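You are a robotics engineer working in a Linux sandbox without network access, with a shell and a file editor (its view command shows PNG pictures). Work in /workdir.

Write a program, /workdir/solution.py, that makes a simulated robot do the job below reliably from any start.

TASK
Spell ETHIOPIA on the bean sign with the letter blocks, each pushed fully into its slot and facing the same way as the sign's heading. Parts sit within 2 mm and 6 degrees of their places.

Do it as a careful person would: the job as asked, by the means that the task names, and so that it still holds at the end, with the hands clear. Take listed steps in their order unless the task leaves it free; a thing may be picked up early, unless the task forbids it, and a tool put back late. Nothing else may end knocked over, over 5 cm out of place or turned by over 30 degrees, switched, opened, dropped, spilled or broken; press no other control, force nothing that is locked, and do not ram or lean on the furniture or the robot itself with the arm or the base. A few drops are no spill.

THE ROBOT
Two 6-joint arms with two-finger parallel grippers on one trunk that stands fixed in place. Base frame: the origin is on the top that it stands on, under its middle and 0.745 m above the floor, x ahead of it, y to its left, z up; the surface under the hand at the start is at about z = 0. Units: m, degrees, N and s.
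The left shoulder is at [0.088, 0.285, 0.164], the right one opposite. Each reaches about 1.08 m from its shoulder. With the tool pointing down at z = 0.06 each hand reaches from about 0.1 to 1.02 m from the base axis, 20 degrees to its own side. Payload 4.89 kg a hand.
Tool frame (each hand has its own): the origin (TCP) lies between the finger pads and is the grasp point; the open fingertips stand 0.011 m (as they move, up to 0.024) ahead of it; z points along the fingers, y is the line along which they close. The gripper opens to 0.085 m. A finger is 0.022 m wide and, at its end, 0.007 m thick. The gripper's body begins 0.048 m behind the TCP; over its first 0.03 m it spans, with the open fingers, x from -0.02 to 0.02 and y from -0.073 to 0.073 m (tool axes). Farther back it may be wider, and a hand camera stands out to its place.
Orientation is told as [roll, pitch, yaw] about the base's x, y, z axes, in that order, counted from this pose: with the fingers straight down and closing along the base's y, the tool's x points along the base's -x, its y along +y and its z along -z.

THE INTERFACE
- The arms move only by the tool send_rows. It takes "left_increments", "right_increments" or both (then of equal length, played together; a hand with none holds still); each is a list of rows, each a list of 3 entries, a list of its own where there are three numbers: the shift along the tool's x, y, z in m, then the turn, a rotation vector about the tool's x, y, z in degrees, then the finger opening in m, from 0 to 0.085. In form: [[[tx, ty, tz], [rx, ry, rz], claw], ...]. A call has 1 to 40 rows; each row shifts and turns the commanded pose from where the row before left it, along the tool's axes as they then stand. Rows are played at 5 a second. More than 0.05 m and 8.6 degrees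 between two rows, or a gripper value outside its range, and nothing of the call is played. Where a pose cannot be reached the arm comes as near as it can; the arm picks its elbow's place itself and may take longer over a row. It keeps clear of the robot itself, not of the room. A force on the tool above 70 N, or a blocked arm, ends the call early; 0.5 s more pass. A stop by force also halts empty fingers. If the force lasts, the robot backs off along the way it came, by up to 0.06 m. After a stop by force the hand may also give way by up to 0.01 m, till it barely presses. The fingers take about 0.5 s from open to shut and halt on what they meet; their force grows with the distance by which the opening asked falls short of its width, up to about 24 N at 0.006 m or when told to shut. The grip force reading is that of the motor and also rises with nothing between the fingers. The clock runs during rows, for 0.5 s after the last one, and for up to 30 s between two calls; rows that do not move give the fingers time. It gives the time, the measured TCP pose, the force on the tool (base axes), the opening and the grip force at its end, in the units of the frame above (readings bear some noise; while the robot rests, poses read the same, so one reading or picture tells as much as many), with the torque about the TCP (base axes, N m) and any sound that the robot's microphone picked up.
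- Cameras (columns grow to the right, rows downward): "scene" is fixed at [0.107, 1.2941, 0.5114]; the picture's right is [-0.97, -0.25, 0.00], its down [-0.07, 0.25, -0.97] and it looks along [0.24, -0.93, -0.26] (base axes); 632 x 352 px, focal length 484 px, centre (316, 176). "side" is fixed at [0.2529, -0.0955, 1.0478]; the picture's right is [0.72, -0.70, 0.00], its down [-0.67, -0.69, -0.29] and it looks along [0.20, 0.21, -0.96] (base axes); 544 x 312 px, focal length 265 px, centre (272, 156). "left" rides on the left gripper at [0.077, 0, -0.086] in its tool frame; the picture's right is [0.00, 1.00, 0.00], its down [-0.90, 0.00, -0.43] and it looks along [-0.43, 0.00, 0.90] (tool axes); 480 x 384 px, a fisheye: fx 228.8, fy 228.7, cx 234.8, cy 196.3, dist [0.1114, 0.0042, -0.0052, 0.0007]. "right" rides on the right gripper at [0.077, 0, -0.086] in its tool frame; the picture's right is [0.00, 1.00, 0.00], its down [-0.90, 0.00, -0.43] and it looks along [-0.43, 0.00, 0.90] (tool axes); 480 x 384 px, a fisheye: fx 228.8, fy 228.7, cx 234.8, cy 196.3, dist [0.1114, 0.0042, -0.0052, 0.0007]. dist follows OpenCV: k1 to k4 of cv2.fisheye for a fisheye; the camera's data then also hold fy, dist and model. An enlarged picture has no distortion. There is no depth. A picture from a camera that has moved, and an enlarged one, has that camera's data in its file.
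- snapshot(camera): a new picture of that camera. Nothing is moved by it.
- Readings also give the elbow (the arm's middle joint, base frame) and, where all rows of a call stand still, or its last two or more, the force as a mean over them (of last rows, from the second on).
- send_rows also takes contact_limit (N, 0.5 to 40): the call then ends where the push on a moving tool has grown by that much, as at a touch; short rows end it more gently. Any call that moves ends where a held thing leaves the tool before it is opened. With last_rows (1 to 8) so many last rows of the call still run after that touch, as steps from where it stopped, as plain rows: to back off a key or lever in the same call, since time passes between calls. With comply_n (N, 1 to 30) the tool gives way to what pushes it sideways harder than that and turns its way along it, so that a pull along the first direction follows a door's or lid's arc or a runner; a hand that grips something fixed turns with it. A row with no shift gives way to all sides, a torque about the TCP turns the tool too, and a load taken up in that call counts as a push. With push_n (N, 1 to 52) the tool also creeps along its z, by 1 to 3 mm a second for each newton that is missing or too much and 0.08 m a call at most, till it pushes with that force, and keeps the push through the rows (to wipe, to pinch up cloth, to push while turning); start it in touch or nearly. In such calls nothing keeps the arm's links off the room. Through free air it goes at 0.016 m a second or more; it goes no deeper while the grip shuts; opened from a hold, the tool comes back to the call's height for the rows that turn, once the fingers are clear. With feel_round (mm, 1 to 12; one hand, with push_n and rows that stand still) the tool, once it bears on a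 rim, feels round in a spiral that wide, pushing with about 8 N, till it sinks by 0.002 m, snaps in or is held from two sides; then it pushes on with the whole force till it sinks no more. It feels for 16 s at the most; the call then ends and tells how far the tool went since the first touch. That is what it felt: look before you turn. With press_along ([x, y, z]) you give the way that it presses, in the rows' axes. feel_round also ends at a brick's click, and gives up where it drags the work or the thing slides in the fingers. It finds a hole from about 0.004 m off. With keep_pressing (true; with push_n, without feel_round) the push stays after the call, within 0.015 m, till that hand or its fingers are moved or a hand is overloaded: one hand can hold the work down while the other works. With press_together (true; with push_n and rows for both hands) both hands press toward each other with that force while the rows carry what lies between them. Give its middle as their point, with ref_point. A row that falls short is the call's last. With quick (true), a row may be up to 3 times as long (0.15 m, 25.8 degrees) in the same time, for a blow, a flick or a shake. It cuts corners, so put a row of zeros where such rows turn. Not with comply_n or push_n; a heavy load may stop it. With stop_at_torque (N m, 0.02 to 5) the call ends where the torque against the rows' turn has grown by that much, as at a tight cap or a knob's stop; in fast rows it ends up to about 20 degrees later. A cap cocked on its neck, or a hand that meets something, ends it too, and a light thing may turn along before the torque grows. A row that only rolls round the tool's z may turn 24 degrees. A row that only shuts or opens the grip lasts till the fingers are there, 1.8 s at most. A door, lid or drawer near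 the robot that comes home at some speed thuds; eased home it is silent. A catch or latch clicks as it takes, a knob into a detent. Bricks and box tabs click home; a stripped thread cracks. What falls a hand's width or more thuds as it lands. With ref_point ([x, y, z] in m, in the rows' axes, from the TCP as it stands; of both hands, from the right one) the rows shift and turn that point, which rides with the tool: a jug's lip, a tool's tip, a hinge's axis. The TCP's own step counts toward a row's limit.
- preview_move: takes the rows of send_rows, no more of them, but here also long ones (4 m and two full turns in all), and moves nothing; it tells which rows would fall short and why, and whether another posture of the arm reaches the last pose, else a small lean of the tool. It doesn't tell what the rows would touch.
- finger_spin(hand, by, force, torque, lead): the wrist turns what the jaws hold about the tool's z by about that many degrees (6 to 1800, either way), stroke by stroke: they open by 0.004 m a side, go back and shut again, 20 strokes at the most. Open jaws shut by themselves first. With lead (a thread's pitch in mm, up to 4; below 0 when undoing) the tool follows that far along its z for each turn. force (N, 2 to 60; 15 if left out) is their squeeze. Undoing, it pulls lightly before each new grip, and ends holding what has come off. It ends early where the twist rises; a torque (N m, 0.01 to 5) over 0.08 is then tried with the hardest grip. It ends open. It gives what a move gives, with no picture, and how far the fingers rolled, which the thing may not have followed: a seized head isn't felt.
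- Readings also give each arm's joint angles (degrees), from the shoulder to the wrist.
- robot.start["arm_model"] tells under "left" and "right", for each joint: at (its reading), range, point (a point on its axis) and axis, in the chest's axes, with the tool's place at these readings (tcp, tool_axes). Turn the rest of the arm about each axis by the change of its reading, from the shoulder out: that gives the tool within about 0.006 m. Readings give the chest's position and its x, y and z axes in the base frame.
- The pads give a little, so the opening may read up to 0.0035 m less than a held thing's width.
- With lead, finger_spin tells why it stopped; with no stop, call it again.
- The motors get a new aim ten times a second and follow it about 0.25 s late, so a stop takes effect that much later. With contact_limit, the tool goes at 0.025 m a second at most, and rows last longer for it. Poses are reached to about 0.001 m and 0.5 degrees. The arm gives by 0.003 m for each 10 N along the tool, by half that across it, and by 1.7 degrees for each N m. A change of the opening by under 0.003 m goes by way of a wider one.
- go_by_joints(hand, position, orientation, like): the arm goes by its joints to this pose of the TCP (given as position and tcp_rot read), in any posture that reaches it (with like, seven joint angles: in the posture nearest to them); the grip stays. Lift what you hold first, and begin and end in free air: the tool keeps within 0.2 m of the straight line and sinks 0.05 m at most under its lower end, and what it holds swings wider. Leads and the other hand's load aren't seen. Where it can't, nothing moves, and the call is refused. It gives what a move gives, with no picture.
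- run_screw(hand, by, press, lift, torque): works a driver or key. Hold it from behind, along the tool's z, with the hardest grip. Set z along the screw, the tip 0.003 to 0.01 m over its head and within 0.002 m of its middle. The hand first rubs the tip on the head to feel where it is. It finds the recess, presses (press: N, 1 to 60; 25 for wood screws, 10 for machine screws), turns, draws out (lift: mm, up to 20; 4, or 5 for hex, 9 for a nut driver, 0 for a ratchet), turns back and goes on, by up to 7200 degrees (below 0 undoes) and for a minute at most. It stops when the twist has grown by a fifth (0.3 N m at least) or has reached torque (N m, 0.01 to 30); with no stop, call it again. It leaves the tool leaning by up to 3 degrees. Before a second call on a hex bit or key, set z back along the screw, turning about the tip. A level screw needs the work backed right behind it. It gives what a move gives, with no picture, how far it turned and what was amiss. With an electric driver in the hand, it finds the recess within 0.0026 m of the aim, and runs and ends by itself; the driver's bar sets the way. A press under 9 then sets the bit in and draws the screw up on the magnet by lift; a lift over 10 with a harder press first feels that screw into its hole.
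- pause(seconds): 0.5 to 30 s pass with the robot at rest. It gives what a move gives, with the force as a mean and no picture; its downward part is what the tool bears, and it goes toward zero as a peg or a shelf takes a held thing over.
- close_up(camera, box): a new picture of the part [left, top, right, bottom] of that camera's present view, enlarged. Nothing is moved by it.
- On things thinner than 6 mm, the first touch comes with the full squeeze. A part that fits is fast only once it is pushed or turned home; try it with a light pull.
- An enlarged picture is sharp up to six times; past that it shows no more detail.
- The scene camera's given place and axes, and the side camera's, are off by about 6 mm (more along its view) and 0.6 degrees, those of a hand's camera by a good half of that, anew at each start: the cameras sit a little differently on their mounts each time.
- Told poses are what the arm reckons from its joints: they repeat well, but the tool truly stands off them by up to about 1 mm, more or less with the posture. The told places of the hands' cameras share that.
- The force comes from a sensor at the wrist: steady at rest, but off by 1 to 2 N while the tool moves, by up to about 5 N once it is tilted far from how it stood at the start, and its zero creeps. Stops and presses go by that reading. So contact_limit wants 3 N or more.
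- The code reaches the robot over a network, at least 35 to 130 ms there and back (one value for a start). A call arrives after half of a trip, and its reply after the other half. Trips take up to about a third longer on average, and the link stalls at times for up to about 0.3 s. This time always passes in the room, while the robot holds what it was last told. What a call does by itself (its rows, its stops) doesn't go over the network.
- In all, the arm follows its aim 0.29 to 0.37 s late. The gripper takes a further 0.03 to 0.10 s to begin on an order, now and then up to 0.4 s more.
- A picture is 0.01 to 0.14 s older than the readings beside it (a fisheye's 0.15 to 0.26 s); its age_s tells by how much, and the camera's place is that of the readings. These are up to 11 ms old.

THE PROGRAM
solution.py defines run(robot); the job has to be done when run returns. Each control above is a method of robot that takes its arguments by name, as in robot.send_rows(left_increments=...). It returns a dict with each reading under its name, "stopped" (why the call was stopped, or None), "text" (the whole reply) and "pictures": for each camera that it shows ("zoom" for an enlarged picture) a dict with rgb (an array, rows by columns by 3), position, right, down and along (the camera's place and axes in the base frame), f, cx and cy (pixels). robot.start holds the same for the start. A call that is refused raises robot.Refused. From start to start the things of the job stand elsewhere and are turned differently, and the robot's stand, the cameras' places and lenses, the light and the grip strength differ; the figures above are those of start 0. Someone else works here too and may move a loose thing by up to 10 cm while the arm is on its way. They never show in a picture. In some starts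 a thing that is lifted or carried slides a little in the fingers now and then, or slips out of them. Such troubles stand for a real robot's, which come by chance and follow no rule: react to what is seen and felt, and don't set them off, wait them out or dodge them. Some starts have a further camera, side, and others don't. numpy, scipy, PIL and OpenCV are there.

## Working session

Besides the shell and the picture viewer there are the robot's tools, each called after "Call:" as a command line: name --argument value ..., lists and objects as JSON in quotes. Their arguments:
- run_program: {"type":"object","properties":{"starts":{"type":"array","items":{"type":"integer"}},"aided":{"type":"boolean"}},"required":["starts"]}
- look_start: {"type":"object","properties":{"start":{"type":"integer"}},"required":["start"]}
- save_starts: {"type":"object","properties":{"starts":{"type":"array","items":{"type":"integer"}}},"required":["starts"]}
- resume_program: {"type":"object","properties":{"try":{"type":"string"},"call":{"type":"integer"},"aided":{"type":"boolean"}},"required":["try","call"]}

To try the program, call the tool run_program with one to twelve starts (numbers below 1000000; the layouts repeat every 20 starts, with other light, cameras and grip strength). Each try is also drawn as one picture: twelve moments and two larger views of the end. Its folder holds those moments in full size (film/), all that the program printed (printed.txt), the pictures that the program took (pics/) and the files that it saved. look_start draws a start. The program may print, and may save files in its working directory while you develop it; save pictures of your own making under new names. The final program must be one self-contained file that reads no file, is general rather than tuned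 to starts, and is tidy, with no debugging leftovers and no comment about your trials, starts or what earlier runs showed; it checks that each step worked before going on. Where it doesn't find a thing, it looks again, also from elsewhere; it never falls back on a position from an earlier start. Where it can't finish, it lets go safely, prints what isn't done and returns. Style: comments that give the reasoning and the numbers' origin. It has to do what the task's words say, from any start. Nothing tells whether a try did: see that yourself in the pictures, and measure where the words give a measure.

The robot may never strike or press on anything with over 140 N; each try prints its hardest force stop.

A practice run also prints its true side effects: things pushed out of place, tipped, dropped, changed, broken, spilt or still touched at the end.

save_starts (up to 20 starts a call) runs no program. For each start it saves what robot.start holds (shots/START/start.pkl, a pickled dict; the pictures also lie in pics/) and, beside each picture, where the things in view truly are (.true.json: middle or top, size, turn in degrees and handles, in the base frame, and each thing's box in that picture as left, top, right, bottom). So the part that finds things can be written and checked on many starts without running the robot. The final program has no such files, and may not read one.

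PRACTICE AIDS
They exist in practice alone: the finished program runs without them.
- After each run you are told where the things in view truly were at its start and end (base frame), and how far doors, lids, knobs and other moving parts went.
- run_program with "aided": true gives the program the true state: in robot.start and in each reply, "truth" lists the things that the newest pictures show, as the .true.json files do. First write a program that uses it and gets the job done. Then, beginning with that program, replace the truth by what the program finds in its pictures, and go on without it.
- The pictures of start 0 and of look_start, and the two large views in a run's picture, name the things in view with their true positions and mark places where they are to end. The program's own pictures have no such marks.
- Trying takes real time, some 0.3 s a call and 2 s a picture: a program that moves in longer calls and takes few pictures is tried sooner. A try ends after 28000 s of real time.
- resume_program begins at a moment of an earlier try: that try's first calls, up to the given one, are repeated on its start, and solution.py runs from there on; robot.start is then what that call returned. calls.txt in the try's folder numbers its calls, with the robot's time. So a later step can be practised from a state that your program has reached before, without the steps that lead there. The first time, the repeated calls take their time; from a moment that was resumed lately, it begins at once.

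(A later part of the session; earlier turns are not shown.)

```bash
cd /workdir && wc -l src/*.py && cat src/a_head.py src/c1_view.py
```

```text
  126 src/a_head.py
   97 src/b_arms.py
  118 src/c1_view.py
  115 src/c2_sign.py
  190 src/c3_blocks.py
   82 src/c4_letters.py
  201 src/d_rig.py
   77 src/e_grips.py
  514 src/f_job.py
   24 src/z_collect.py
   31 src/z_dev.py
   42 src/z_test.py
 1617 total
"""Spell ETHIOPIA on the bean sign.

The hand cameras survey the table, are calibrated on the sign's slots, and find
and read the letter blocks. A standing block is gripped by its top and pushed
into its slot. A lying one is lifted by one hand and passed to the other, which
takes it by its top. Every step is checked by sight or touch; after a setback
the table is surveyed anew. At the end each letter is read back from the sign.

Lengths are in metres and angles in degrees, unless a comment says otherwise.
"""
import collections
import functools
import itertools

import cv2
import numpy as np
from scipy import ndimage
from scipy.optimize import least_squares
from scipy.spatial.distance import cdist
from scipy.spatial.transform import Rotation

WORD = "ETHIOPIA"
HANDS = ("right", "left")
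OTHER = {"right": "left", "left": "right"}
X, Y, Z = np.eye(3)


class Setback(Exception):
    """A step did not work out; the program looks again and plans anew."""


# --------------------------------------------------------------------------
# Poses (4 x 4 matrices) and boxes (a pose and three half sizes)
# --------------------------------------------------------------------------

def pose(position=(0, 0, 0), axes=np.eye(3)):
    matrix = np.eye(4)
    matrix[:3, :3], matrix[:3, 3] = axes, position
    return matrix


def rotation(axis, degrees):
    return pose(axes=Rotation.from_rotvec(axis * degrees, degrees=True).as_matrix())


def axes_from(z, x):
    """Right-handed axes with this z, and x as near as can be to the given."""
    z = z / np.linalg.norm(z)
    x = x - z * (x @ z)
    x = x / np.linalg.norm(x)
    return np.column_stack([x, np.cross(z, x), z])


def heading(degrees):
    return np.array([np.cos(np.radians(degrees)), np.sin(np.radians(degrees)), 0.0])


def pointing_down(position, yaw):
    """The tool with its fingers straight down, at the yaw that readings tell."""
    return pose(position, axes_from(-Z, -heading(yaw)))


def shifted(matrix, by):
    return pose(by) @ matrix


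def apply(matrix, points):
    return points @ matrix[:3, :3].T + matrix[:3, 3]


def turn_between(a, b):
    """The rotation vector, in a's axes, that leads from a to b."""
    return Rotation.from_matrix(a[:3, :3].T @ b[:3, :3]).as_rotvec(degrees=True)


def apart(a, b):
    """The distance and the angle between two poses."""
    return np.array([np.linalg.norm(a[:3, 3] - b[:3, 3]), np.linalg.norm(turn_between(a, b))])


def box(low, high):
    return pose(np.add(low, high) / 2), np.abs(np.subtract(high, low)) / 2


def placed(frame, boxes):
    return [(frame @ own, half) for own, half in boxes]


def points_in(boxes, spacing):
    """Points that fill these boxes, corners included, at most so far apart."""
    def filling(half):
        lines = [np.linspace(-h, h, int(2 * h / spacing) + 2) for h in half]
        return np.stack(np.meshgrid(*lines), axis=-1).reshape(-1, 3)
    return np.vstack([apply(frame, filling(half)) for frame, half in boxes])


def seen_from_boxes(points, boxes):
    """The points in each box's own axes, and the boxes' half sizes to match."""
    frames, halves = (np.array(column) for column in zip(*boxes))
    return (points.reshape(-1, 3) - frames[:, None, :3, 3]) @ frames[:, :3, :3], halves[:, None]


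def clearance(points, boxes):
    """The least distance from the points to the boxes; negative inside one."""
    if not boxes:
        return np.inf
    local, halves = seen_from_boxes(points, boxes)
    beyond = np.abs(local) - halves
    return np.min(np.linalg.norm(np.maximum(beyond, 0), axis=-1) + np.minimum(beyond.max(axis=-1), 0))


def hidden(eye, points, boxes):
    """Which points lie behind a box; one that merely touches a box does not."""
    start, halves = seen_from_boxes(eye, boxes)
    way = seen_from_boxes(points, boxes)[0] - start + 1e-12
    crossings = (-halves - start) / way, (halves - start) / way
    enters, leaves = np.minimum(*crossings).max(axis=-1), np.maximum(*crossings).min(axis=-1)
    return ((enters < leaves) & (enters < 0.98) & (leaves > 0)).any(axis=0).reshape(points.shape[:-1])


def plane_grid(frame, half_x, half_y, step):
    """Points on the x-y plane of a frame, x along the rows, centred on its origin."""
    xs, ys = (step * np.arange(-round(half / step), round(half / step) + 1) for half in (half_x, half_y))
    return apply(frame, np.stack([*np.meshgrid(xs, ys), np.zeros((len(ys), len(xs)))], axis=-1))


# --------------------------------------------------------------------------
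# The gripper's shape and the hand cameras
# --------------------------------------------------------------------------

OPEN = 0.085

# The hand camera in tool axes, as the robot's description gives it.
CAMERA_ON_TOOL = pose([0.077, 0, -0.086], axes_from(np.array([-0.431, 0, 0.902]), Y))

# A finger in slices, measured in side views: how far back from the tip a slice
# begins and ends, its half width, and its thickness outward from the pad.
FINGER = [(0.000, 0.006, 0.011, 0.0075), (0.006, 0.012, 0.011, 0.016), (0.012, 0.019, 0.011, 0.019),
          (0.019, 0.032, 0.012, 0.025), (0.032, 0.046, 0.014, 0.032)]

# Behind the palm: the gripper's body, its plug housing, and the camera.
WRIST_BOXES = [box([-0.04, -0.04, -0.16], [0.04, 0.04, -0.078]), box([-0.058, -0.03, -0.12], [0, 0.03, -0.08]),
               box([0.04, -0.03, -0.13], [0.105, 0.03, -0.078])]


def tip_ahead(opening):
    """How far the fingertips are ahead of the TCP.

    They swing on 57.5 mm links: 11 mm ahead when open, 24 mm when nearly shut."""
    return np.sqrt(0.0575 ** 2 - (opening / 2 - 0.0055) ** 2) - 0.033


def finger_boxes(opening):
    """Both fingers, their knuckles and the palm, in tool axes."""
    inner, tip = opening / 2, tip_ahead(opening)
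    boxes = []
    for side in (-1, 1):
        boxes += [box([-half, side * inner, tip - begins], [half, side * (inner + thickness), tip - ends])
                  for begins, ends, half, thickness in FINGER]
        boxes += [box([-0.02, side * min(inner, 0.02), tip - 0.046], [0.02, side * (inner + 0.034), -0.048])]
    return boxes + [box([-0.02, -0.073, -0.085], [0.02, 0.073, -0.048])]


@functools.cache
def gripper_points(opening):
    """Points that fill the gripper; closest near the tips, where room is tight."""
    boxes = finger_boxes(opening) + WRIST_BOXES
    return np.vstack([points_in([part], 0.0045 if part[0][2, 3] > -0.005 else 0.012 if part[1][0] < 0.03 else 0.03)
                      for part in boxes])


class View:
    """One picture of a hand camera, with the gripper as it then stood.

    The camera's true place is the told one, with the mount's error on the
    camera's side and the arm's offset on the base's side."""

    def __init__(self, hand, picture, tool, opening, mount, offset, other_hand=()):
        self.hand, self.picture, self.tool, self.mount, self.offset = hand, picture, tool, mount, offset
        self.told = pose(picture["position"], axes_from(np.array(picture["along"]), np.array(picture["right"])))
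        self.fingers = placed(tool, finger_boxes(opening))
        self.blockers = self.fingers + list(other_hand)
        self.fisheye = picture.get("model") == "fisheye"
        self.blur = 0.7 if self.fisheye else 1.5   # pixels; a close-up has more to spare
        # Logarithms make an edge equally strong in glare and in shadow; the
        # added 12 keeps the grain of dark parts small.
        self.shade = np.log(cv2.GaussianBlur(picture["rgb"].astype(np.float32), (0, 0), self.blur) + 12)

    @property
    def camera(self):
        return shifted(self.told, self.offset) @ self.mount

    @property
    def eye(self):
        return self.camera[:3, 3]

    def project(self, points):
        """The pixels (column, row) at which points of the base frame appear."""
        lens, camera = self.picture, self.camera.astype(points.dtype)
        local = (points - camera[:3, 3]) @ camera[:3, :3]
        if self.fisheye:
            radius = np.hypot(local[..., 0], local[..., 1]) + 1e-12
            angle = np.minimum(np.arctan2(radius, local[..., 2]), 1.6)   # the formula fails behind the lens
            scale = angle * np.polyval(np.array([*lens["dist"][::-1], 1], points.dtype), angle ** 2) / radius
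        else:
            scale = 1 / np.maximum(local[..., 2], 1e-6)
        # The told centre counts from the picture's corner, not a pixel's middle.
        return np.stack([local[..., 0] * scale * lens["f"] + (lens["cx"] - 0.5),
                         local[..., 1] * scale * lens.get("fy", lens["f"]) + (lens["cy"] - 0.5)], axis=-1)

    def shows(self, pixels, border=3):
        """Which pixels are in the picture; the fisheye's corners are black."""
        size = np.array(self.shade.shape[1::-1])
        inside = ((pixels > border) & (pixels < size - border)).all(axis=-1)
        if self.fisheye:
            inside &= np.linalg.norm(pixels - [self.picture["cx"], self.picture["cy"]], axis=-1) < 272 - border
        return inside

    def sees(self, points, boxes=()):
        """Which points are in the picture, and behind no gripper and no box."""
        return self.shows(self.project(points)) & ~hidden(self.eye, points, self.blockers + list(boxes))

    def beside_fingers(self):
        """A mask of the pixels that show the room: quicker than sees for many points."""
        mask = np.ascontiguousarray(self.shows(np.indices(self.shade.shape[1::-1]).T), np.uint8)
        for part in self.fingers:
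            cv2.fillConvexPoly(mask, cv2.convexHull(np.int32(self.project(points_in([part], 0.01)))), 0)
        return np.float32(cv2.erode(mask, np.ones((5, 5), np.uint8)))

    @staticmethod
    def at(image, pixels):
        """An image's values at pixels of any array shape; 0 outside of it."""
        flat = pixels.reshape(-1, 2).astype(np.float32)
        padded = np.resize(flat, (len(flat) // 1000 + 1, 1000, 2))   # remap wants rows of limited length
        values = cv2.remap(image, padded, None, cv2.INTER_LINEAR)
        return values.reshape(-1, *image.shape[2:])[:len(flat)].reshape(pixels.shape[:-1] + image.shape[2:])

    def colours(self, points):
        """The log colours at these points, and whether each is beside the fingers."""
        pixels = self.project(points)
        return self.at(self.shade, pixels), self.at(self.beside_fingers, pixels) > 0.99
```

```bash
cd /workdir && cat src/f_job.py
```

```text
# --------------------------------------------------------------------------
# The job
# --------------------------------------------------------------------------

# Where the right camera surveys from (the left one opposite): how far behind
# the sign, how far to the left, and the tool's yaw. The first four show the
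# slots at three yaws, for the calibration; the rest look back at the blocks.
SURVEY = [(0.06, 0.10, -90), (0.03, -0.07, 0), (0.03, -0.25, 0), (0.06, -0.14, 90),
          (0.27, -0.07, 150), (0.29, -0.25, 160), (0.16, -0.40, 90)]
MOST_SETBACKS = 6    # in a row, with no letter seated in between
MOST_MOVES = 60      # eight if all goes well

Plan = collections.namedtuple("Plan", "cost block hand grip opening")


class Speller:
    def __init__(self, robot):
        self.rig = Rig(robot)
        self.sign = self.stand = None   # the sign's frame, and the same as read from the robot's side
        self.blocks = []
        self.failed_grips = []
        self.surveys = 0
        # The held block, the hand that has it, its pose in that hand, the pads' distance.
        self.held = self.holder = self.in_hand = self.held_width = None

    # ---- what is known

    @property
    def fixtures(self):
        return placed(self.stand, FIXTURES)

    def neighbours(self, block, place, radius=0.25):
        """The boxes of the other blocks round a place."""
        return boxes_of(other for other in self.blocks
                        if other is not block and np.linalg.norm(other.middle - place) < radius)

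    def surroundings(self, block):
        return self.fixtures + self.neighbours(block, block.middle)

    def seat(self, slot):
        return slot_frame(self.sign, slot) @ pose(BODY[2] * Z)

    def seated(self, slot):
        """The block that is in this slot as it should be (2 mm, 6 degrees), or None."""
        return next((block for block in self.blocks if block is not self.held and block.letter == WORD[slot]
                     and np.all(apart(block.frame, self.seat(slot)) < [0.002, 6])), None)

    def open_slots(self):
        return [slot for slot in range(len(WORD)) if not self.seated(slot)]

    def loose_blocks(self):
        done = [self.seated(slot) for slot in range(len(WORD))]
        return [block for block in self.blocks if block not in done]

    def unfound_letters(self):
        """The letters still needed that no block is known to bear."""
        return (collections.Counter(WORD[slot] for slot in self.open_slots())
                - collections.Counter(block.letter for block in self.loose_blocks()))

    def slots_for(self, block):
        letters = block.letter or self.unfound_letters()
        return [slot for slot in self.open_slots() if WORD[slot] in letters]

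    def on_sign(self, block):
        row = placed(self.sign, [box([-0.18, -0.03, 0], [0.18, 0.03, 0.1])])
        return clearance(apply(block.frame, BLOCK_POINTS), row) < 0

    # ---- looking

    def locate_sign(self):
        """Find the sign roughly, which also tells where the wall is."""
        rig = self.rig
        for hand in HANDS:   # a hand may start close to the wall, where it has no room to turn
            tool = rig.tool(hand)
            rig.move(hand, shifted(tool, [min(0, 0.42 - tool[0, 3]), 0, 0.04 * (tool[2, 3] < 0.45)]))
        for place in ([0.31, 0.04, 0.27], [0.36, -0.12, 0.3], [0.36, 0.2, 0.3], [0.4, 0.04, 0.36]):
            rig.alone("right", pointing_down(place, 0), OPEN)
            self.stand = find_sign(rig.look("right"))
            if self.stand is not None:
                rig.wall = self.stand[0, 3] + WALL_BEHIND_SIGN
                return
        raise Setback("the sign is not in sight")

    def tour(self, stations):
        """Pictures from both hands. Each tour stands a little elsewhere than the last."""
        rig, views = self.rig, []
        elsewhere = 0.025 * heading(137 * self.surveys) * (self.surveys > 0)
        yaw_behind = np.degrees(np.arctan2(self.stand[1, 1], self.stand[0, 1]))
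        for hand in sorted(HANDS, key=rig.parked):
            mirror = MIRROR[hand][1]
            for behind, left, yaw in stations:
                eye = apply(self.stand, np.array([-left * mirror, behind, 0.2 - SIGN_TOP])) + elsewhere
                yaw = yaw * mirror + yaw_behind
                tool = pointing_down(eye + CAMERA_ON_TOOL[0, 3] * heading(yaw), yaw)
                if rig.reaches(hand, tool):
                    rig.alone(hand, tool, OPEN)
                    views.append(rig.look(hand))
        self.surveys += 1
        return views

    def calibrate(self, views):
        """Calibrate both cameras, and bring both arms into the right arm's frame.

        Each arm reckons its place up to 3 mm off, but steadily so."""
        rig = self.rig
        own = {hand: [view for view in views if view.hand == hand] for hand in HANDS}
        fits = {hand: calibrate(own[hand], self.stand) for hand in HANDS}
        self.stand = fits["right"][0]
        for hand, (frame, mount) in fits.items():
            rig.mount[hand], rig.offset[hand] = mount, self.stand[:3, 3] - frame[:3, 3]
            rig.lens[hand].mount = mount
            for view in own[hand]:
                view.offset = rig.offset[hand]
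        self.sign = self.stand @ rotation(Z, 0 if heading_is_in_front(views, self.stand) else 180)

    def survey(self):
        """Find all blocks anew, and read what can be read of them."""
        if self.sign is None:
            self.locate_sign()
        views, before = self.tour(SURVEY), self.blocks
        if self.sign is None:
            self.calibrate(views)
        area = apply(self.stand, 0.1 * Y), (0.24, 0.48)
        self.blocks = resting_blocks(views, *area, self.fixtures)
        self.recognise(views, before)

    def recognise(self, views, before):
        for block in self.blocks:
            for old, turn in itertools.product(before, (0, 180)):
                frame = block.frame @ rotation(Z, turn)
                if old.letter and np.all(apart(frame, old.frame) < [0.003, 6]):   # it has not moved
                    block.frame, block.letter = frame, old.letter
            if not block.letter:
                read_block(block, views, self.surroundings(block))

    def viewpoints(self, frame, boxes):
        """Hands and tool poses with a clear sight of a block's -y face, best first."""
        rig, face = self.rig, face_of(frame)
        letter, whole = plane_grid(face, 0.016, 0.019, 0.008), apply(frame, BLOCK_POINTS[::9])
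        eyes = []
        for slant, azimuth in itertools.product(range(20, 100, 15), range(0, 360, 20)):
            sight = np.cos(np.radians(slant)) * Z + np.sin(np.radians(slant)) * heading(azimuth)
            # At 0.24 m the camera is high enough for the fingers to clear all blocks.
            distance = max(0.22, (0.24 - face[2, 3]) / sight[2])
            eye = face[:3, 3] + distance * sight
            if sight @ face[:3, 2] > 0.3 and distance < 0.34 and not hidden(eye, letter, boxes).any():
                eyes.append((sight @ face[:3, 2] / distance, azimuth, eye))
        hands = [OTHER[self.holder]] if self.held else sorted(HANDS, key=rig.parked)
        other = rig.joints(self.holder) if self.held else PARKED
        for tilt, hand in itertools.product((0, 45), hands):
            for _, azimuth, eye in sorted(eyes, key=lambda option: -option[0]):
                turns = [rotation(heading(azimuth + 90), tilt) @ pointing_down(0 * Z, yaw) for yaw in range(0, 360, 30)]
                tools = [shifted(turn, eye - apply(turn, CAMERA_ON_TOOL[:3, 3])) for turn in turns]
                tools = [tool for tool in tools if rig.lens[hand].sees(rig.as_for_lens(hand, tool, whole)).all()
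                         and rig.reaches(hand, tool, other_joints=other, floor=TALLEST)]
                if tools:
                    yield hand, min(tools, key=lambda tool: np.abs(inverse(hand, tool) - rig.joints(hand)).max())

    def close_ups(self, block, frame, count=2):
        """Close-ups of one face of a block, each from another place, taken as asked for."""
        boxes = self.surroundings(block) + (self.rig.gripper_boxes(self.holder) if self.held else [])
        for hand, tool in itertools.islice(self.viewpoints(frame, boxes), 0, 3 * count, 3):
            (self.rig.travel if self.held else self.rig.alone)(hand, tool, OPEN)
            yield self.rig.look(hand, frame[:3, 3])

    def read(self, block):
        """Look closely at a block's faces till one of them shows its letter."""
        for frame in [block.frame, block.frame @ rotation(Z, 180)][:1 if block.blank else 2]:
            for view in self.close_ups(block, frame):
                boxes = self.surroundings(block)
                fitted, _ = fit_block([view], frame, boxes, [0.001] * 3, [1.5] * 3)
                reading = read_face([view], fitted, boxes)
                if reading == BLANK:
                    block.frame, block.blank = frame @ rotation(Z, 180), True
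                    break
                if reading:
                    block.frame, block.letter = frame, reading
                    return

    def see_held(self):
        """Check that the block is still held, and measure how it lies in the hand."""
        rig, hand = self.rig, self.holder
        self.check_grip(hand, self.held_width)
        tool = rig.tool(hand)
        guess = tool @ self.in_hand
        view = rig.look(hand, guess[:3, 3])
        # It can only slide along the pads and turn between them: a little or a lot.
        fits = [fit_block([view], guess, [], [shift, 0.0005, shift], [0.5, turn, 0.5], tool[:3, :3], 12, 160)
                for shift, turn in ((0.001, 1.5), (0.003, 5), (0.007, 14))]
        frame, score = max(fits, key=lambda fit: fit[1])
        log('held', score, [f[1] for f in fits], apart(frame, guess))  #DEV
        if score < GOOD_FIT:
            raise Setback("the held block is not to be made out")
        self.take(hand, self.held, between_pads(np.linalg.inv(tool) @ frame, self.held_width), self.held_width)

    def see_again(self, block, view):
        """Check that a block is where it was; its place is brought up to date."""
        boxes = self.surroundings(block)
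        fits = [fit_block([view], block.frame, boxes, [shift, shift, 0], [0, 0, turn], rounds=10, samples=120)
                for shift, turn in ((0.001, 1.5), (0.008, 10))]
        frame, score = max(fits, key=lambda fit: fit[1])
        log('again', block.letter, [f[1] for f in fits], apart(frame, block.frame))  #DEV
        if score < 0.45 or np.any(apart(frame, block.frame) > [0.004, 8]):   # one view scores less than many
            raise Setback(f"the block {block.letter or ''} is not where it was")
        return frame

    # ---- planning

    def insertion(self, hand, block, in_hand, width):
        """A slot into which the hand can push the block as it holds it, or None."""
        for slot in self.slots_for(block):
            seat = self.seat(slot)
            tool, others = seat @ np.linalg.inv(in_hand), self.neighbours(block, seat[:3, 3])
            way_down = np.vstack([apply(seat, BLOCK_POINTS) + height * Z for height in (0, 0.05)])
            fingers = apply(tool, gripper_points(round(width + RELEASE, 4)))
            if (lean(tool) < STEEPEST and clearance(way_down, others) > 0.002
                    and clearance(fingers, others + self.fixtures) > 0.003 and self.rig.reaches(hand, tool)):
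                return slot
        return None

    def top_grips(self, hand, block):
        """The grips on its top with which this hand could seat the block."""
        return (grip for grip in TOP_GRIPS
                if self.insertion(hand, block, np.linalg.inv(grip.tool), grip.width) is not None)

    def way_cost(self, block, hand, grip):
        """What the way to the slot costs, if this hand takes the block with this grip."""
        if grip.way == PASSED_ON and any(self.top_grips(OTHER[hand], block)):
            # An unread block may turn out to need the left slots, which the right arm reaches best.
            return PASSED_ON + (not block.letter and hand == "right")
        if grip.way == 0 and block.letter and self.insertion(hand, block, np.linalg.inv(grip.tool), grip.width) is not None:
            return 0
        return SET_DOWN

    def plan(self, blocks, obstacles):
        """The cheapest way to pick up one of these blocks, or None."""
        best, fixtures = Plan(np.inf, None, None, None, None), self.fixtures
        others = {block: boxes_of(other for other in obstacles if other is not block
                                  and np.linalg.norm(other.middle - block.middle) < 0.2) for block in blocks}
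        for grip, block in itertools.product(GRIPS, blocks):
            tool = block.frame @ grip.tool
            # An unread block comes late: it may be a spare, or be read once it stands free.
            cost = grip.cost + lean(tool) / 30 + 2 * (not block.letter)
            if cost >= best.cost or lean(tool) > STEEPEST:
                continue
            opening, room = room_to_grip(tool, grip.width, others[block], fixtures)
            # A block's place is known to 1 mm; 5 mm of room is plenty, 2 mm nearly a set-down's worth.
            cost += 0.5 * max(0, 5 - 1000 * room) ** 2
            cost += 3 * sum(np.all(apart(tool, failed) < [0.008, 20]) for failed in self.failed_grips)
            for hand in HANDS:
                if room > 0.001 and cost < best.cost and self.rig.reaches(hand, tool):
                    whole = cost - grip.way + self.way_cost(block, hand, grip) + 0.3 * self.rig.parked(hand)
                    best = min(best, Plan(whole, block, hand, grip, opening), key=lambda plan: plan.cost)
        return best if best.block else None

    # ---- handling

    def take(self, hand, block, in_hand, width):
        self.held, self.holder, self.in_hand, self.held_width = block, hand, in_hand, width
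        block.frame = self.rig.tool(hand) @ in_hand

    def check_grip(self, hand, width):
        """The pads give by up to 3.5 mm; any other width is not the block held as meant."""
        if not -0.004 < self.rig.width(hand) - width < 0.002:
            raise Setback(f"the {hand} fingers are {self.rig.width(hand) * 1000:.0f} mm apart, not {width * 1000:.0f}")

    def close_on(self, hand, tool, width):
        """Bring the fingers round a block, feeling their way for the last 25 mm, and shut them."""
        self.rig.move(hand, backed(tool, 0.025))
        if self.rig.touch(hand, tool, 5) > 0.003:
            raise Setback(f"the {hand} fingers met something on their way to a block")
        self.rig.fingers(hand, SHUT)
        self.check_grip(hand, width)

    def release(self, hand):
        self.rig.fingers(hand, min(OPEN, self.rig.width(hand) + RELEASE))

    def pick(self, plan):
        rig, (_, block, hand, grip, opening) = self.rig, plan
        rig.alone(hand, backed(block.frame @ grip.tool, 0.05), opening)
        block.frame = self.see_again(block, rig.look(hand))   # someone may have moved it meanwhile
        tool = block.frame @ grip.tool
        try:
            self.close_on(hand, tool, grip.width)
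        except Setback:
            self.failed_grips.append(tool)
            if rig.opening[hand] == SHUT:
                rig.fingers(hand, max(opening, min(OPEN, rig.width(hand) + RELEASE)))
            raise
        self.take(hand, block, between_pads(np.linalg.inv(rig.tool(hand)) @ block.frame, grip.width), grip.width)
        rig.rise(hand)
        self.see_held()

    def meetings(self, grip):
        """Places for the held block at which the other hand can take it with this grip.

        The two hands lean toward each other from their own sides, like a V."""
        rig, giver, taker = self.rig, self.holder, OTHER[self.holder]
        giving = np.linalg.inv(self.in_hand)
        # The nudge settles which way is down when the hands are right opposite.
        own = pose(axes=axes_from(giving[:3, 2] - grip.tool[:3, 2], giving[:3, 2] + grip.tool[:3, 2] + 1e-3 * X))
        places = [np.array([self.stand[0, 3] + behind, left, TRAVEL_HEIGHT + 0.01])
                  for behind in (0.22, 0.16, 0.28) for left in (0, 0.1, -0.1)]
        frames = [pose(place, axes_from(heading(90 + yaw) * MIRROR[giver], -Z)) @ own.T
                  for yaw in (0, 20, -20) for place in places]
        for frame in [rig.tool(giver) @ self.in_hand] * (not rig.parked(taker)) + frames:
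            taking, joints = frame @ grip.tool, inverse(giver, frame @ giving)
            if (joints is not None and rig.has_room(giver, joints, floor=TALLEST)
                    and rig.reaches(taker, taking, other_joints=joints, hands_meet=True)
                    and rig.reaches(taker, backed(taking, 0.1), other_joints=joints)):
                yield frame

    def free_top_grips(self, grips):
        """Those of these grips for which the holding hand leaves 3 mm of room."""
        fingers = finger_boxes(self.held_width) + finger_boxes(self.held_width + RELEASE)
        giver = placed(np.linalg.inv(self.in_hand), fingers + WRIST_BOXES)
        return (grip for grip in grips
                if all(clearance(apply(grip.tool, gripper_points(opening)), giver) > 0.003 for opening in (0.016, 0.036)))

    def go_to_meeting(self, grips):
        """Bring the held block to where it can be taken with one of these grips; returns that."""
        for grip in self.free_top_grips(grips):
            for frame in self.meetings(grip):
                if np.any(apart(frame, self.rig.tool(self.holder) @ self.in_hand) > [0.001, 0.5]):
                    self.rig.alone(self.holder, frame @ np.linalg.inv(self.in_hand))
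                self.see_held()
                return grip
        return None

    def pass_on(self):
        """Give the held block to the other hand, which takes its top; False if it cannot."""
        rig, block, giver, taker = self.rig, self.held, self.holder, OTHER[self.holder]
        if not block.letter:   # it lay on its face, which now looks toward the other hand
            if self.go_to_meeting(TOP_GRIPS):
                self.read(block)
                self.in_hand = np.linalg.inv(rig.tool(giver)) @ block.frame
            if not block.letter:
                return False
        grip = self.go_to_meeting(self.top_grips(taker, block))
        if grip is None:
            return False
        rig.travel(taker, backed(block.frame @ grip.tool, 0.1), 0.036)
        try:
            rig.move(taker, backed(block.frame @ grip.tool, 0.05))
            # The taker goes by its own camera: the arms agree only to a millimetre or two.
            self.see_held()
            frame, score = fit_block([rig.look(taker, block.middle)], block.frame, [], [0.0015] * 3, [0.7] * 3)
            log('taker', score, (frame[:3, 3] - block.middle) * 1000, apart(frame, block.frame))  #DEV
            grip = next(self.free_top_grips(other for other in self.top_grips(taker, block)
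                                            if apart(other.tool, grip.tool)[1] < 1), None)
            if score < 0.45 or grip is None:
                raise Setback("the block cannot be taken as it now lies in the other hand")
            self.close_on(taker, frame @ grip.tool, grip.width)
        except Setback:
            rig.fingers(taker, 0.036)
            rig.move(taker, backed(rig.tool(taker), 0.1))
            raise
        self.take(taker, block, between_pads(np.linalg.inv(rig.tool(taker)) @ frame, grip.width), grip.width)
        self.release(giver)
        rig.move(giver, backed(rig.tool(giver), 0.1))
        rig.park(giver)
        return True

    def push_home(self, tool):
        """Lower the tenon into its slot; whether the block came down to the sign."""
        rig, hand = self.rig, self.holder
        for height in (0.03, 0.016):   # in stages, each mending the last; the tenon is 12 mm long
            rig.move(hand, shifted(tool, height * Z))
        below = shifted(tool, -0.005 * Z)
        rig.touch(hand, below, 8)
        self.check_grip(hand, self.held_width)
        if rig.tool(hand)[2, 3] - tool[2, 3] > 0.007:   # it stands on the rim
            return False
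        # It is in. A firmer push overcomes any rubbing; it must end on the sign's top.
        stopped_short = rig.touch(hand, shifted(rig.tool(hand), -0.012 * Z), 12) > 0.001
        log('home', (rig.tool(hand)[:3, 3] - tool[:3, 3]) * 1000, rig.state[hand + '_ft_force'])  #DEV
        return stopped_short and abs(rig.tool(hand)[2, 3] - tool[2, 3]) < 0.004

    def insert(self):
        """Seat the held block in its slot; False if it cannot be done as it is held."""
        rig, hand, block = self.rig, self.holder, self.held
        # The chamfers forgive 1.5 mm. After a miss the block is measured again; then the aim feels round.
        for aside in [0 * X, 0 * X, Y, -Y, X, -X, 2 * Y, -2 * Y, 2 * X, -2 * X]:
            slot = self.insertion(hand, block, self.in_hand, self.held_width)
            if slot is None:
                return False
            # Behind the row the block shows against the board, not against its like.
            rig.alone(hand, raised(self.seat(slot) @ pose(0.045 * Y) @ np.linalg.inv(self.in_hand)))
            self.see_held()
            if self.insertion(hand, block, self.in_hand, self.held_width) != slot:
                continue
            tool = self.seat(slot) @ pose(0.0015 * aside) @ np.linalg.inv(self.in_hand)
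            rig.move(hand, raised(tool))
            if self.push_home(tool):
                self.release(hand)
                self.held, block.frame = None, self.seat(slot)
                rig.rise(hand)
                self.see_again(block, rig.look(hand))
                return True
            log('miss', (rig.tool(hand)[:3, 3] - tool[:3, 3]) * 1000)  #DEV
            rig.rise(hand)
        raise Setback(f"the {block.letter} does not go into its slot")

    def set_down(self):
        """Put the held block on a free part of the table, upright if the hand can."""
        rig, hand, block = self.rig, self.holder, self.held
        # Behind the board and midway between the arms, both reach it from any side.
        spots = [np.array([self.stand[0, 3] + behind, left, 0]) for behind in (0.25, 0.29)
                 for left in np.arange(-0.24, 0.25, 0.03)]
        spots.sort(key=lambda spot: abs(spot[1]) / 10 - min(0.08, clearance(spot, self.neighbours(block, spot))))
        ways = sorted([(2, 0), (0, 0), (0, 180), (1, 0), (1, 180)], key=lambda way: (way[0] != 2) * STEEPEST / 2 + lean(
            resting_frame(way[0], 0 * Z, 0) @ rotation(Z, way[1]) @ np.linalg.inv(self.in_hand)))
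        for (upright, turn), spot, angle in itertools.product(ways, spots, range(0, 360, 45)):
            frame = resting_frame(upright, spot, angle) @ rotation(Z, turn)
            frame[2, 3] -= apply(frame, BLOCK_POINTS)[:, 2].min()
            tool = frame @ np.linalg.inv(self.in_hand)
            points = np.vstack([apply(frame, BLOCK_POINTS), apply(tool, gripper_points(round(self.held_width + RELEASE, 4)))])
            if (lean(tool) < STEEPEST + 20 and clearance(points, self.fixtures[:-1] + self.neighbours(block, spot)) > 0.015
                    and rig.reaches(hand, tool)):
                rig.alone(hand, shifted(tool, 0.03 * Z))
                rig.touch(hand, shifted(tool, -0.012 * Z), 4)
                self.release(hand)
                self.held, block.frame = None, frame
                rig.rise(hand)
                return
        raise Setback("there is no free place to put the block down")

    def let_go(self):
        """Leave both hands empty and up, without dropping anything."""
        if self.held and self.rig.width(self.holder) > 0.005:
            self.set_down()
        self.held = None
        for hand in HANDS:
            if self.rig.opening[hand] == SHUT:
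                self.release(hand)
            self.rig.rise(hand)

    # ---- the whole

    def move_one_block(self):
        """Bring the block that is easiest to take to its slot, or a step nearer to it."""
        for block in self.loose_blocks():
            if not block.letter and (self.unfound_letters() or self.on_sign(block)):
                self.read(block)
        wanted = [block for block in self.loose_blocks() if self.slots_for(block) or self.on_sign(block)]
        # If blocks lie too close for any clean grip, a finger may brush one that is to be moved anyway.
        plan = self.plan(wanted, self.blocks) or self.plan(wanted, [block for block in self.blocks if block not in wanted])
        if plan is None:
            if self.open_slots():
                raise Setback("no block for the open slots is found that a hand can grip")
            return
        log('PLAN', plan.block.letter, plan.hand, plan.cost, plan.grip.way, plan.grip.width, plan.opening, lean(plan.block.frame @ plan.grip.tool))  #DEV
        self.pick(plan)
        if not ((plan.block.letter and self.insert()) or (self.pass_on() and self.insert())):
            self.set_down()

    def read_back(self):
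        """Check from the front that each slot has its letter, fully home and facing the reader."""
        for slot, letter in enumerate(WORD):
            block, seat = self.seated(slot), self.seat(slot)
            for view in self.close_ups(block, seat, 3):
                boxes = self.surroundings(block)
                frame, score = fit_block([view], seat, boxes, [0.0005, 0.0005, 0.003], [1.5, 1.5, 1], seat[:3, :3])
                reading = read_face([view], frame, boxes)
                log('back', letter, reading, score, (frame[:3, 3] - seat[:3, 3]) * 1000)  #DEV
                if score > 0.45 and reading == letter and np.all(apart(frame, seat) < [0.002, 6]):
                    break
            else:
                block.letter = None
                raise Setback(f"slot {slot + 1} does not show its {letter} as it should")

    def spell(self):
        """Work till the word has been read back, or no more headway is made."""
        surveyed, setbacks, fewest_open = False, 0, len(WORD)
        for _ in range(MOST_MOVES):
            try:
                if not surveyed:
                    self.let_go()
                    self.survey()
                    surveyed = True
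                elif self.open_slots():
                    self.move_one_block()
                    if len(self.open_slots()) < fewest_open:
                        setbacks, fewest_open = 0, len(self.open_slots())
                else:
                    self.read_back()
                    return True
            except Setback as setback:
                print("Looking again:", setback)
                surveyed, setbacks = False, setbacks + 1
                if setbacks > MOST_SETBACKS:
                    break
        return False

    def withdraw(self):
        try:
            self.let_go()
            for hand in HANDS:
                self.rig.park(hand)
        except Setback as setback:
            print("The hands could not be drawn back:", setback)


def run(robot):
    speller = Speller(robot)
    done = speller.spell()
    speller.withdraw()
    if done:
        print(f"{WORD} is spelt and has been read back from the sign.")
    elif speller.sign is None:
        print("Not done: the sign was not found.")
    else:
        missing = ", ".join(f"{WORD[slot]} in slot {slot + 1}" for slot in speller.open_slots())
        print("Not done:", missing or "the word could not be read back from the sign")
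```

```bash
cd /workdir && cat src/c3_blocks.py src/z_dev.py dev/build.sh
```

```text
# --------------------------------------------------------------------------
# Finding the blocks
# --------------------------------------------------------------------------

# A block's frame: origin in the middle of its cream body, axes as the sign's
# when it is seated. So the letter is on the -y face and the brown tenon on the
# -z end. The sizes are measured in close-ups.
BODY = np.array([0.018, 0.008, 0.023])   # half sizes
TENON = box([-0.012, -0.004, -0.035], [0.012, 0.004, -0.023])
BLOCK_BOXES = [box(-BODY, BODY), TENON]
BLOCK_POINTS = points_in(BLOCK_BOXES, 0.006)
BEVEL = 0.0003                           # rounded edges look this much smaller

# How a block rests: which of its axes is upright, and its top's height. Flat,
# on edge or on the tenon, on the table or the board; in the rack; in the sign.
RESTING = [(1, 0.016), (1, 0.028), (0, 0.036), (0, 0.048), (2, 0.058), (2, 0.070), (2, 0.074), (2, 0.103)]

# The body's twelve edges: the two faces that meet in each, and points along it.
EDGE_FACES = np.array([np.insert(sides, axis, 0) for axis in range(3)
                       for sides in itertools.product((-1, 1), repeat=2)])
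EDGE_POINTS = (EDGE_FACES[:, None] + (EDGE_FACES == 0)[:, None] * np.linspace(-0.85, 0.85, 8)[:, None]) * (BODY - BEVEL)

# A true block's outline scores 0.6 to 0.8; chance edges stay under 0.5.
GOOD_FIT = 0.52


class Block:
    """A letter block. Till its letter is read, the frame may face either way."""

    def __init__(self, frame):
        self.frame, self.letter = frame, None
        self.blank = False   # whether the +y face has been seen to be bare

    @property
    def middle(self):
        return self.frame[:3, 3]


def boxes_of(blocks):
    return [part for block in blocks for part in placed(block.frame, BLOCK_BOXES)]


def outline_score(views, frames, boxes, slack=0.0):
    """How well the body's edges lie on steps of colour, from 0 to 1, for each frame.

    A step counts half at 8 % of brightness, so that no single strong edge
    decides. With slack an edge may lie that far from its step. The frames lie
    close together: what is hidden at the first is left out for all."""
    total, weight = 0, 4.0   # few edges in sight make no good score
    points = np.float32(np.einsum("fij,epj->fepi", frames[:, :3, :3], EDGE_POINTS) + frames[:, None, None, :3, 3])
    for view in views:
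        eye = (view.eye - frames[:, :3, 3])[:, None] @ frames[:, :3, :3]
        facing = (eye * EDGE_FACES > BODY).any(axis=-1)
        seen = view.sees(points[0], boxes).reshape(12, 2, 4).all(axis=-1) * facing[..., None]
        pixels = view.project(points)
        along = pixels[:, :, -1:] - pixels[:, :, :1]
        across = along[..., ::-1] * [1, -1] / (np.linalg.norm(along, axis=-1, keepdims=True) + 1e-6)
        across *= np.hypot(1.4 * view.blur, slack * view.picture["f"] / np.linalg.norm(eye[0]))
        steps = view.at(view.shade, pixels + across) - view.at(view.shade, pixels - across)
        # Averaging over half an edge before taking the size cancels the grain.
        contrast = np.sqrt(np.mean(steps.reshape(-1, 12, 2, 4, 3).mean(axis=3) ** 2, axis=-1))
        total = total + (seen * contrast / (contrast + 0.08)).sum(axis=(1, 2))
        weight = weight + seen.sum(axis=(1, 2))
    return total / weight


def fit_block(views, guess, boxes, shifts, turns, axes=np.eye(3), rounds=8, samples=80):
    """The frame near a guess that fits the views best, and its score.

    The guess may be off by about these shifts and turns, along and about the
    given axes. Each round samples round the best frames of the round before."""
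    random = np.random.default_rng(0)
    spread = np.r_[shifts, np.radians(turns)]
    mean, scatter = np.zeros(6), np.eye(6)

    def frames_at(numbers):
        moves = numbers * spread
        frames = np.tile(guess, (len(moves), 1, 1))
        frames[:, :3, 3] += moves[:, :3] @ axes.T
        frames[:, :3, :3] = Rotation.from_rotvec(moves[:, 3:] @ axes.T).as_matrix() @ guess[:3, :3]
        return frames

    for _ in range(rounds):
        numbers = random.multivariate_normal(mean, scatter, samples)
        numbers[0] = mean
        # A turn moves the edges by about 15 mm a radian.
        slack = 0.4 * np.linalg.norm(np.sqrt(np.diag(scatter)) * spread * np.repeat([1, 0.015], 3))
        best = numbers[np.argsort(-outline_score(views, frames_at(numbers), boxes, slack))[:samples // 8]]
        scatter = 0.3 * scatter + 0.7 * (best - mean).T @ (best - mean) / len(best)
        mean = best.mean(axis=0)
    fitted = frames_at(mean[None])
    return fitted[0], outline_score(views, fitted, boxes)[0]


def nearest_views(views, point, count=7):
    showing = [view for view in views if view.sees(point)]
    return sorted(showing, key=lambda view: np.linalg.norm(view.eye - point) / view.picture["f"])[:count]


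def resting_frame(upright, middle, angle):
    """A block with this axis upright and the longer of the others at this angle."""
    longer = 0 if upright == 2 else 2
    third = 3 - upright - longer
    axes = np.zeros((3, 3))
    axes[:, upright], axes[:, longer] = Z, heading(angle)
    axes[:, third] = np.cross(axes[:, (third + 1) % 3], axes[:, (third + 2) % 3])
    return pose(middle, axes)


def edge_field(views, grid):
    """The views' mean edge direction on a plane, and how often it looks cream or grey.

    Directions are complex numbers with the angle doubled, so that it does not
    matter which side is the brighter. Only edges that truly lie on the plane
    fall together in all views. Near views count most."""
    field, pale, count = 0, 0, 1e-3
    for view in views:
        colours, free = view.colours(grid)
        weight = free * np.exp(-np.sum((grid - view.eye)[..., :2] ** 2, axis=-1) / 0.3 ** 2)
        slope = (cv2.Sobel(colours, -1, 1, 0) + 1j * cv2.Sobel(colours, -1, 0, 1)) / 4
        field = field + weight * (slope ** 2).mean(axis=-1) / ((np.abs(slope) ** 2).mean(axis=-1) + 0.06 ** 2)
        # Log red less log green is about 0 for cream, -0.4 for the board, 0.4 for wood.
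        pale = pale + weight * (np.abs(colours[..., 0] - colours[..., 1]) < 0.17)
        count = count + weight
    return field / (count + 0.5), pale / count


def line_kernel(middle, reach):
    """A filter that averages along a line, given in pixels from its centre."""
    points = middle + np.linspace(-0.8, 0.8, 24)[:, None] * reach
    columns, rows = (np.maximum(1 - np.abs(np.arange(-16, 17) - points[:, [axis]]), 0) for axis in (0, 1))
    return np.float32(rows.T @ columns / len(points))


def top_faces(views, area, half_size, resting, least):
    """Guesses at blocks, best first, from pale rectangles at their tops' heights.

    A true top scores 0.5 to 0.85 and chance edges seldom more than 0.4."""
    step, angles, guesses = 0.002, np.arange(0, 180, 7.5), []
    for upright, height in resting:
        grid = np.float32(plane_grid(pose([*area[:2], height]), *half_size, step))
        field, pale = edge_field(views, grid)
        short, long = np.sort(np.delete(BODY, upright)) / step
        scores = []
        for angle in angles:
            along, across = long * heading(angle)[:2], short * heading(angle + 90)[:2]
            aligned = np.float32(np.real(field * np.exp(-2j * np.radians(angle))))
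            sides = [cv2.filter2D(polarity * aligned, -1, line_kernel(side * middle, reach))
                     for polarity, middle, reach in ((1, along, across), (-1, across, along)) for side in (-1, 1)]
            scores.append(np.prod(np.maximum(sides, 0.01), axis=0) ** 0.25)   # all four sides must show
        score, best_angle = np.max(scores, axis=0) * (cv2.blur(pale, (5, 5)) > 0.7), angles[np.argmax(scores, axis=0)]
        for peak in zip(*np.nonzero((score > least) & (score == ndimage.maximum_filter(score, 9)))):
            guesses.append((score[peak], resting_frame(upright, grid[peak] - BODY[upright] * Z, best_angle[peak])))
    return [frame for _, frame in sorted(guesses, key=lambda guess: -guess[0])]


def tenon_redness(views, frame, boxes):
    """Log red less log blue where the tenon should be: 0.5 or more if it is there."""
    points = apply(frame, points_in([(TENON[0], TENON[1] * [0.6, 0.3, 0.3])], 0.008))
    reds = [(view.colours(points)[0] @ [1, 0, -1])[view.sees(points, [*boxes, (frame, BODY)])] for view in views]
    reds = np.concatenate([[0.0], *reds])
    return np.median(reds)


def tenon_first(views, frame, boxes):
    """The frame with its -z end where the tenon is, or None if neither end has one."""
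    ends = [frame, frame @ rotation(X, 180)]
    reds = [tenon_redness(views, end, boxes) for end in ends]
    return ends[np.argmax(reds)] if max(reds) > 0.35 else None


def overlaps(frame, boxes):
    return clearance(apply(frame, BLOCK_POINTS), boxes) < -0.0025


def resting_blocks(views, area, half_size, fixtures):
    """The blocks that rest level on the table or the board, or in a slot."""
    blocks = []
    for guess in top_faces(views, area, half_size, RESTING, 0.35):
        if overlaps(guess, boxes_of(blocks)):
            continue
        near, boxes = nearest_views(views, guess[:3, 3]), fixtures + boxes_of(blocks)
        frame, score = fit_block(near, guess, boxes, [0.0015, 0.0015, 0], [0, 0, 4], rounds=6, samples=48)
        if frame[2, 2] < 0.5:
            frame = tenon_first(near, frame, boxes)
        if frame is not None and score > GOOD_FIT:
            blocks.append(Block(frame))
    return blocks




# ---------------- development harness (not in the final program)
import pickle, time, traceback
_LOG=[]; _R=[None]
def _fmt(a):
    if isinstance(a,(list,tuple,np.ndarray)): return '['+' '.join(_fmt(x) for x in a)+']'
    if isinstance(a,(float,np.floating)): return f'{a:.4f}' if 0<abs(a)<0.05 else f'{a:.2f}'
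    return str(a)
def log(*a):
    r=_R[0]; _LOG.append(f"{r.t if r else 0:6.1f} #{len(r.calls) if r else 0} "+' '.join(_fmt(x) for x in a))
class _Recorder:
    def __init__(s,robot): s.r=robot; s.start=robot.start; s.Refused=robot.Refused; s.calls=[]; s.t=0; s.truth=None
    def __getattr__(s,name):
        def f(**k):
            r=getattr(s.r,name)(**k); s.t=r.get('t',s.t)
            s.calls.append((name,k,{**r,'pictures':{c:{a:b for a,b in p.items() if a!='rgb'} for c,p in r.get('pictures',{}).items()}}))
            if r.get('stopped') and 'contact_limit' not in k: log('STOPPED',r['stopped'])
            for l in r.get('text','').split('\n'):
                if 'sound' in l.lower() or 'heard' in l.lower(): log('SOUND',l[:100])
            return r
        return f
_run=run; _print=print
def print(*a,**k):
    log('PRINT',*a); _print(*[str(x)[:90] for x in a],**k)
def run(robot):
    r=_R[0]=_Recorder(robot); t0=time.time()
    try: _run(r)
    except Exception: _print(traceback.format_exc()[-700:])
    _print('real',round(time.time()-t0),'cpu',round(time.process_time()))
    open('dev.txt','w').write('\n'.join(_LOG)+'\n'); pickle.dump(r.calls,open('calls.pkl','wb'))
#!/bin/bash
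# usage: build.sh [extra parts]   (development build)
cd /workdir; cat src/a_head.py src/b_arms.py src/c*.py src/d_rig.py src/e_grips.py src/f_job.py src/z_dev.py "$@" > solution.py
```

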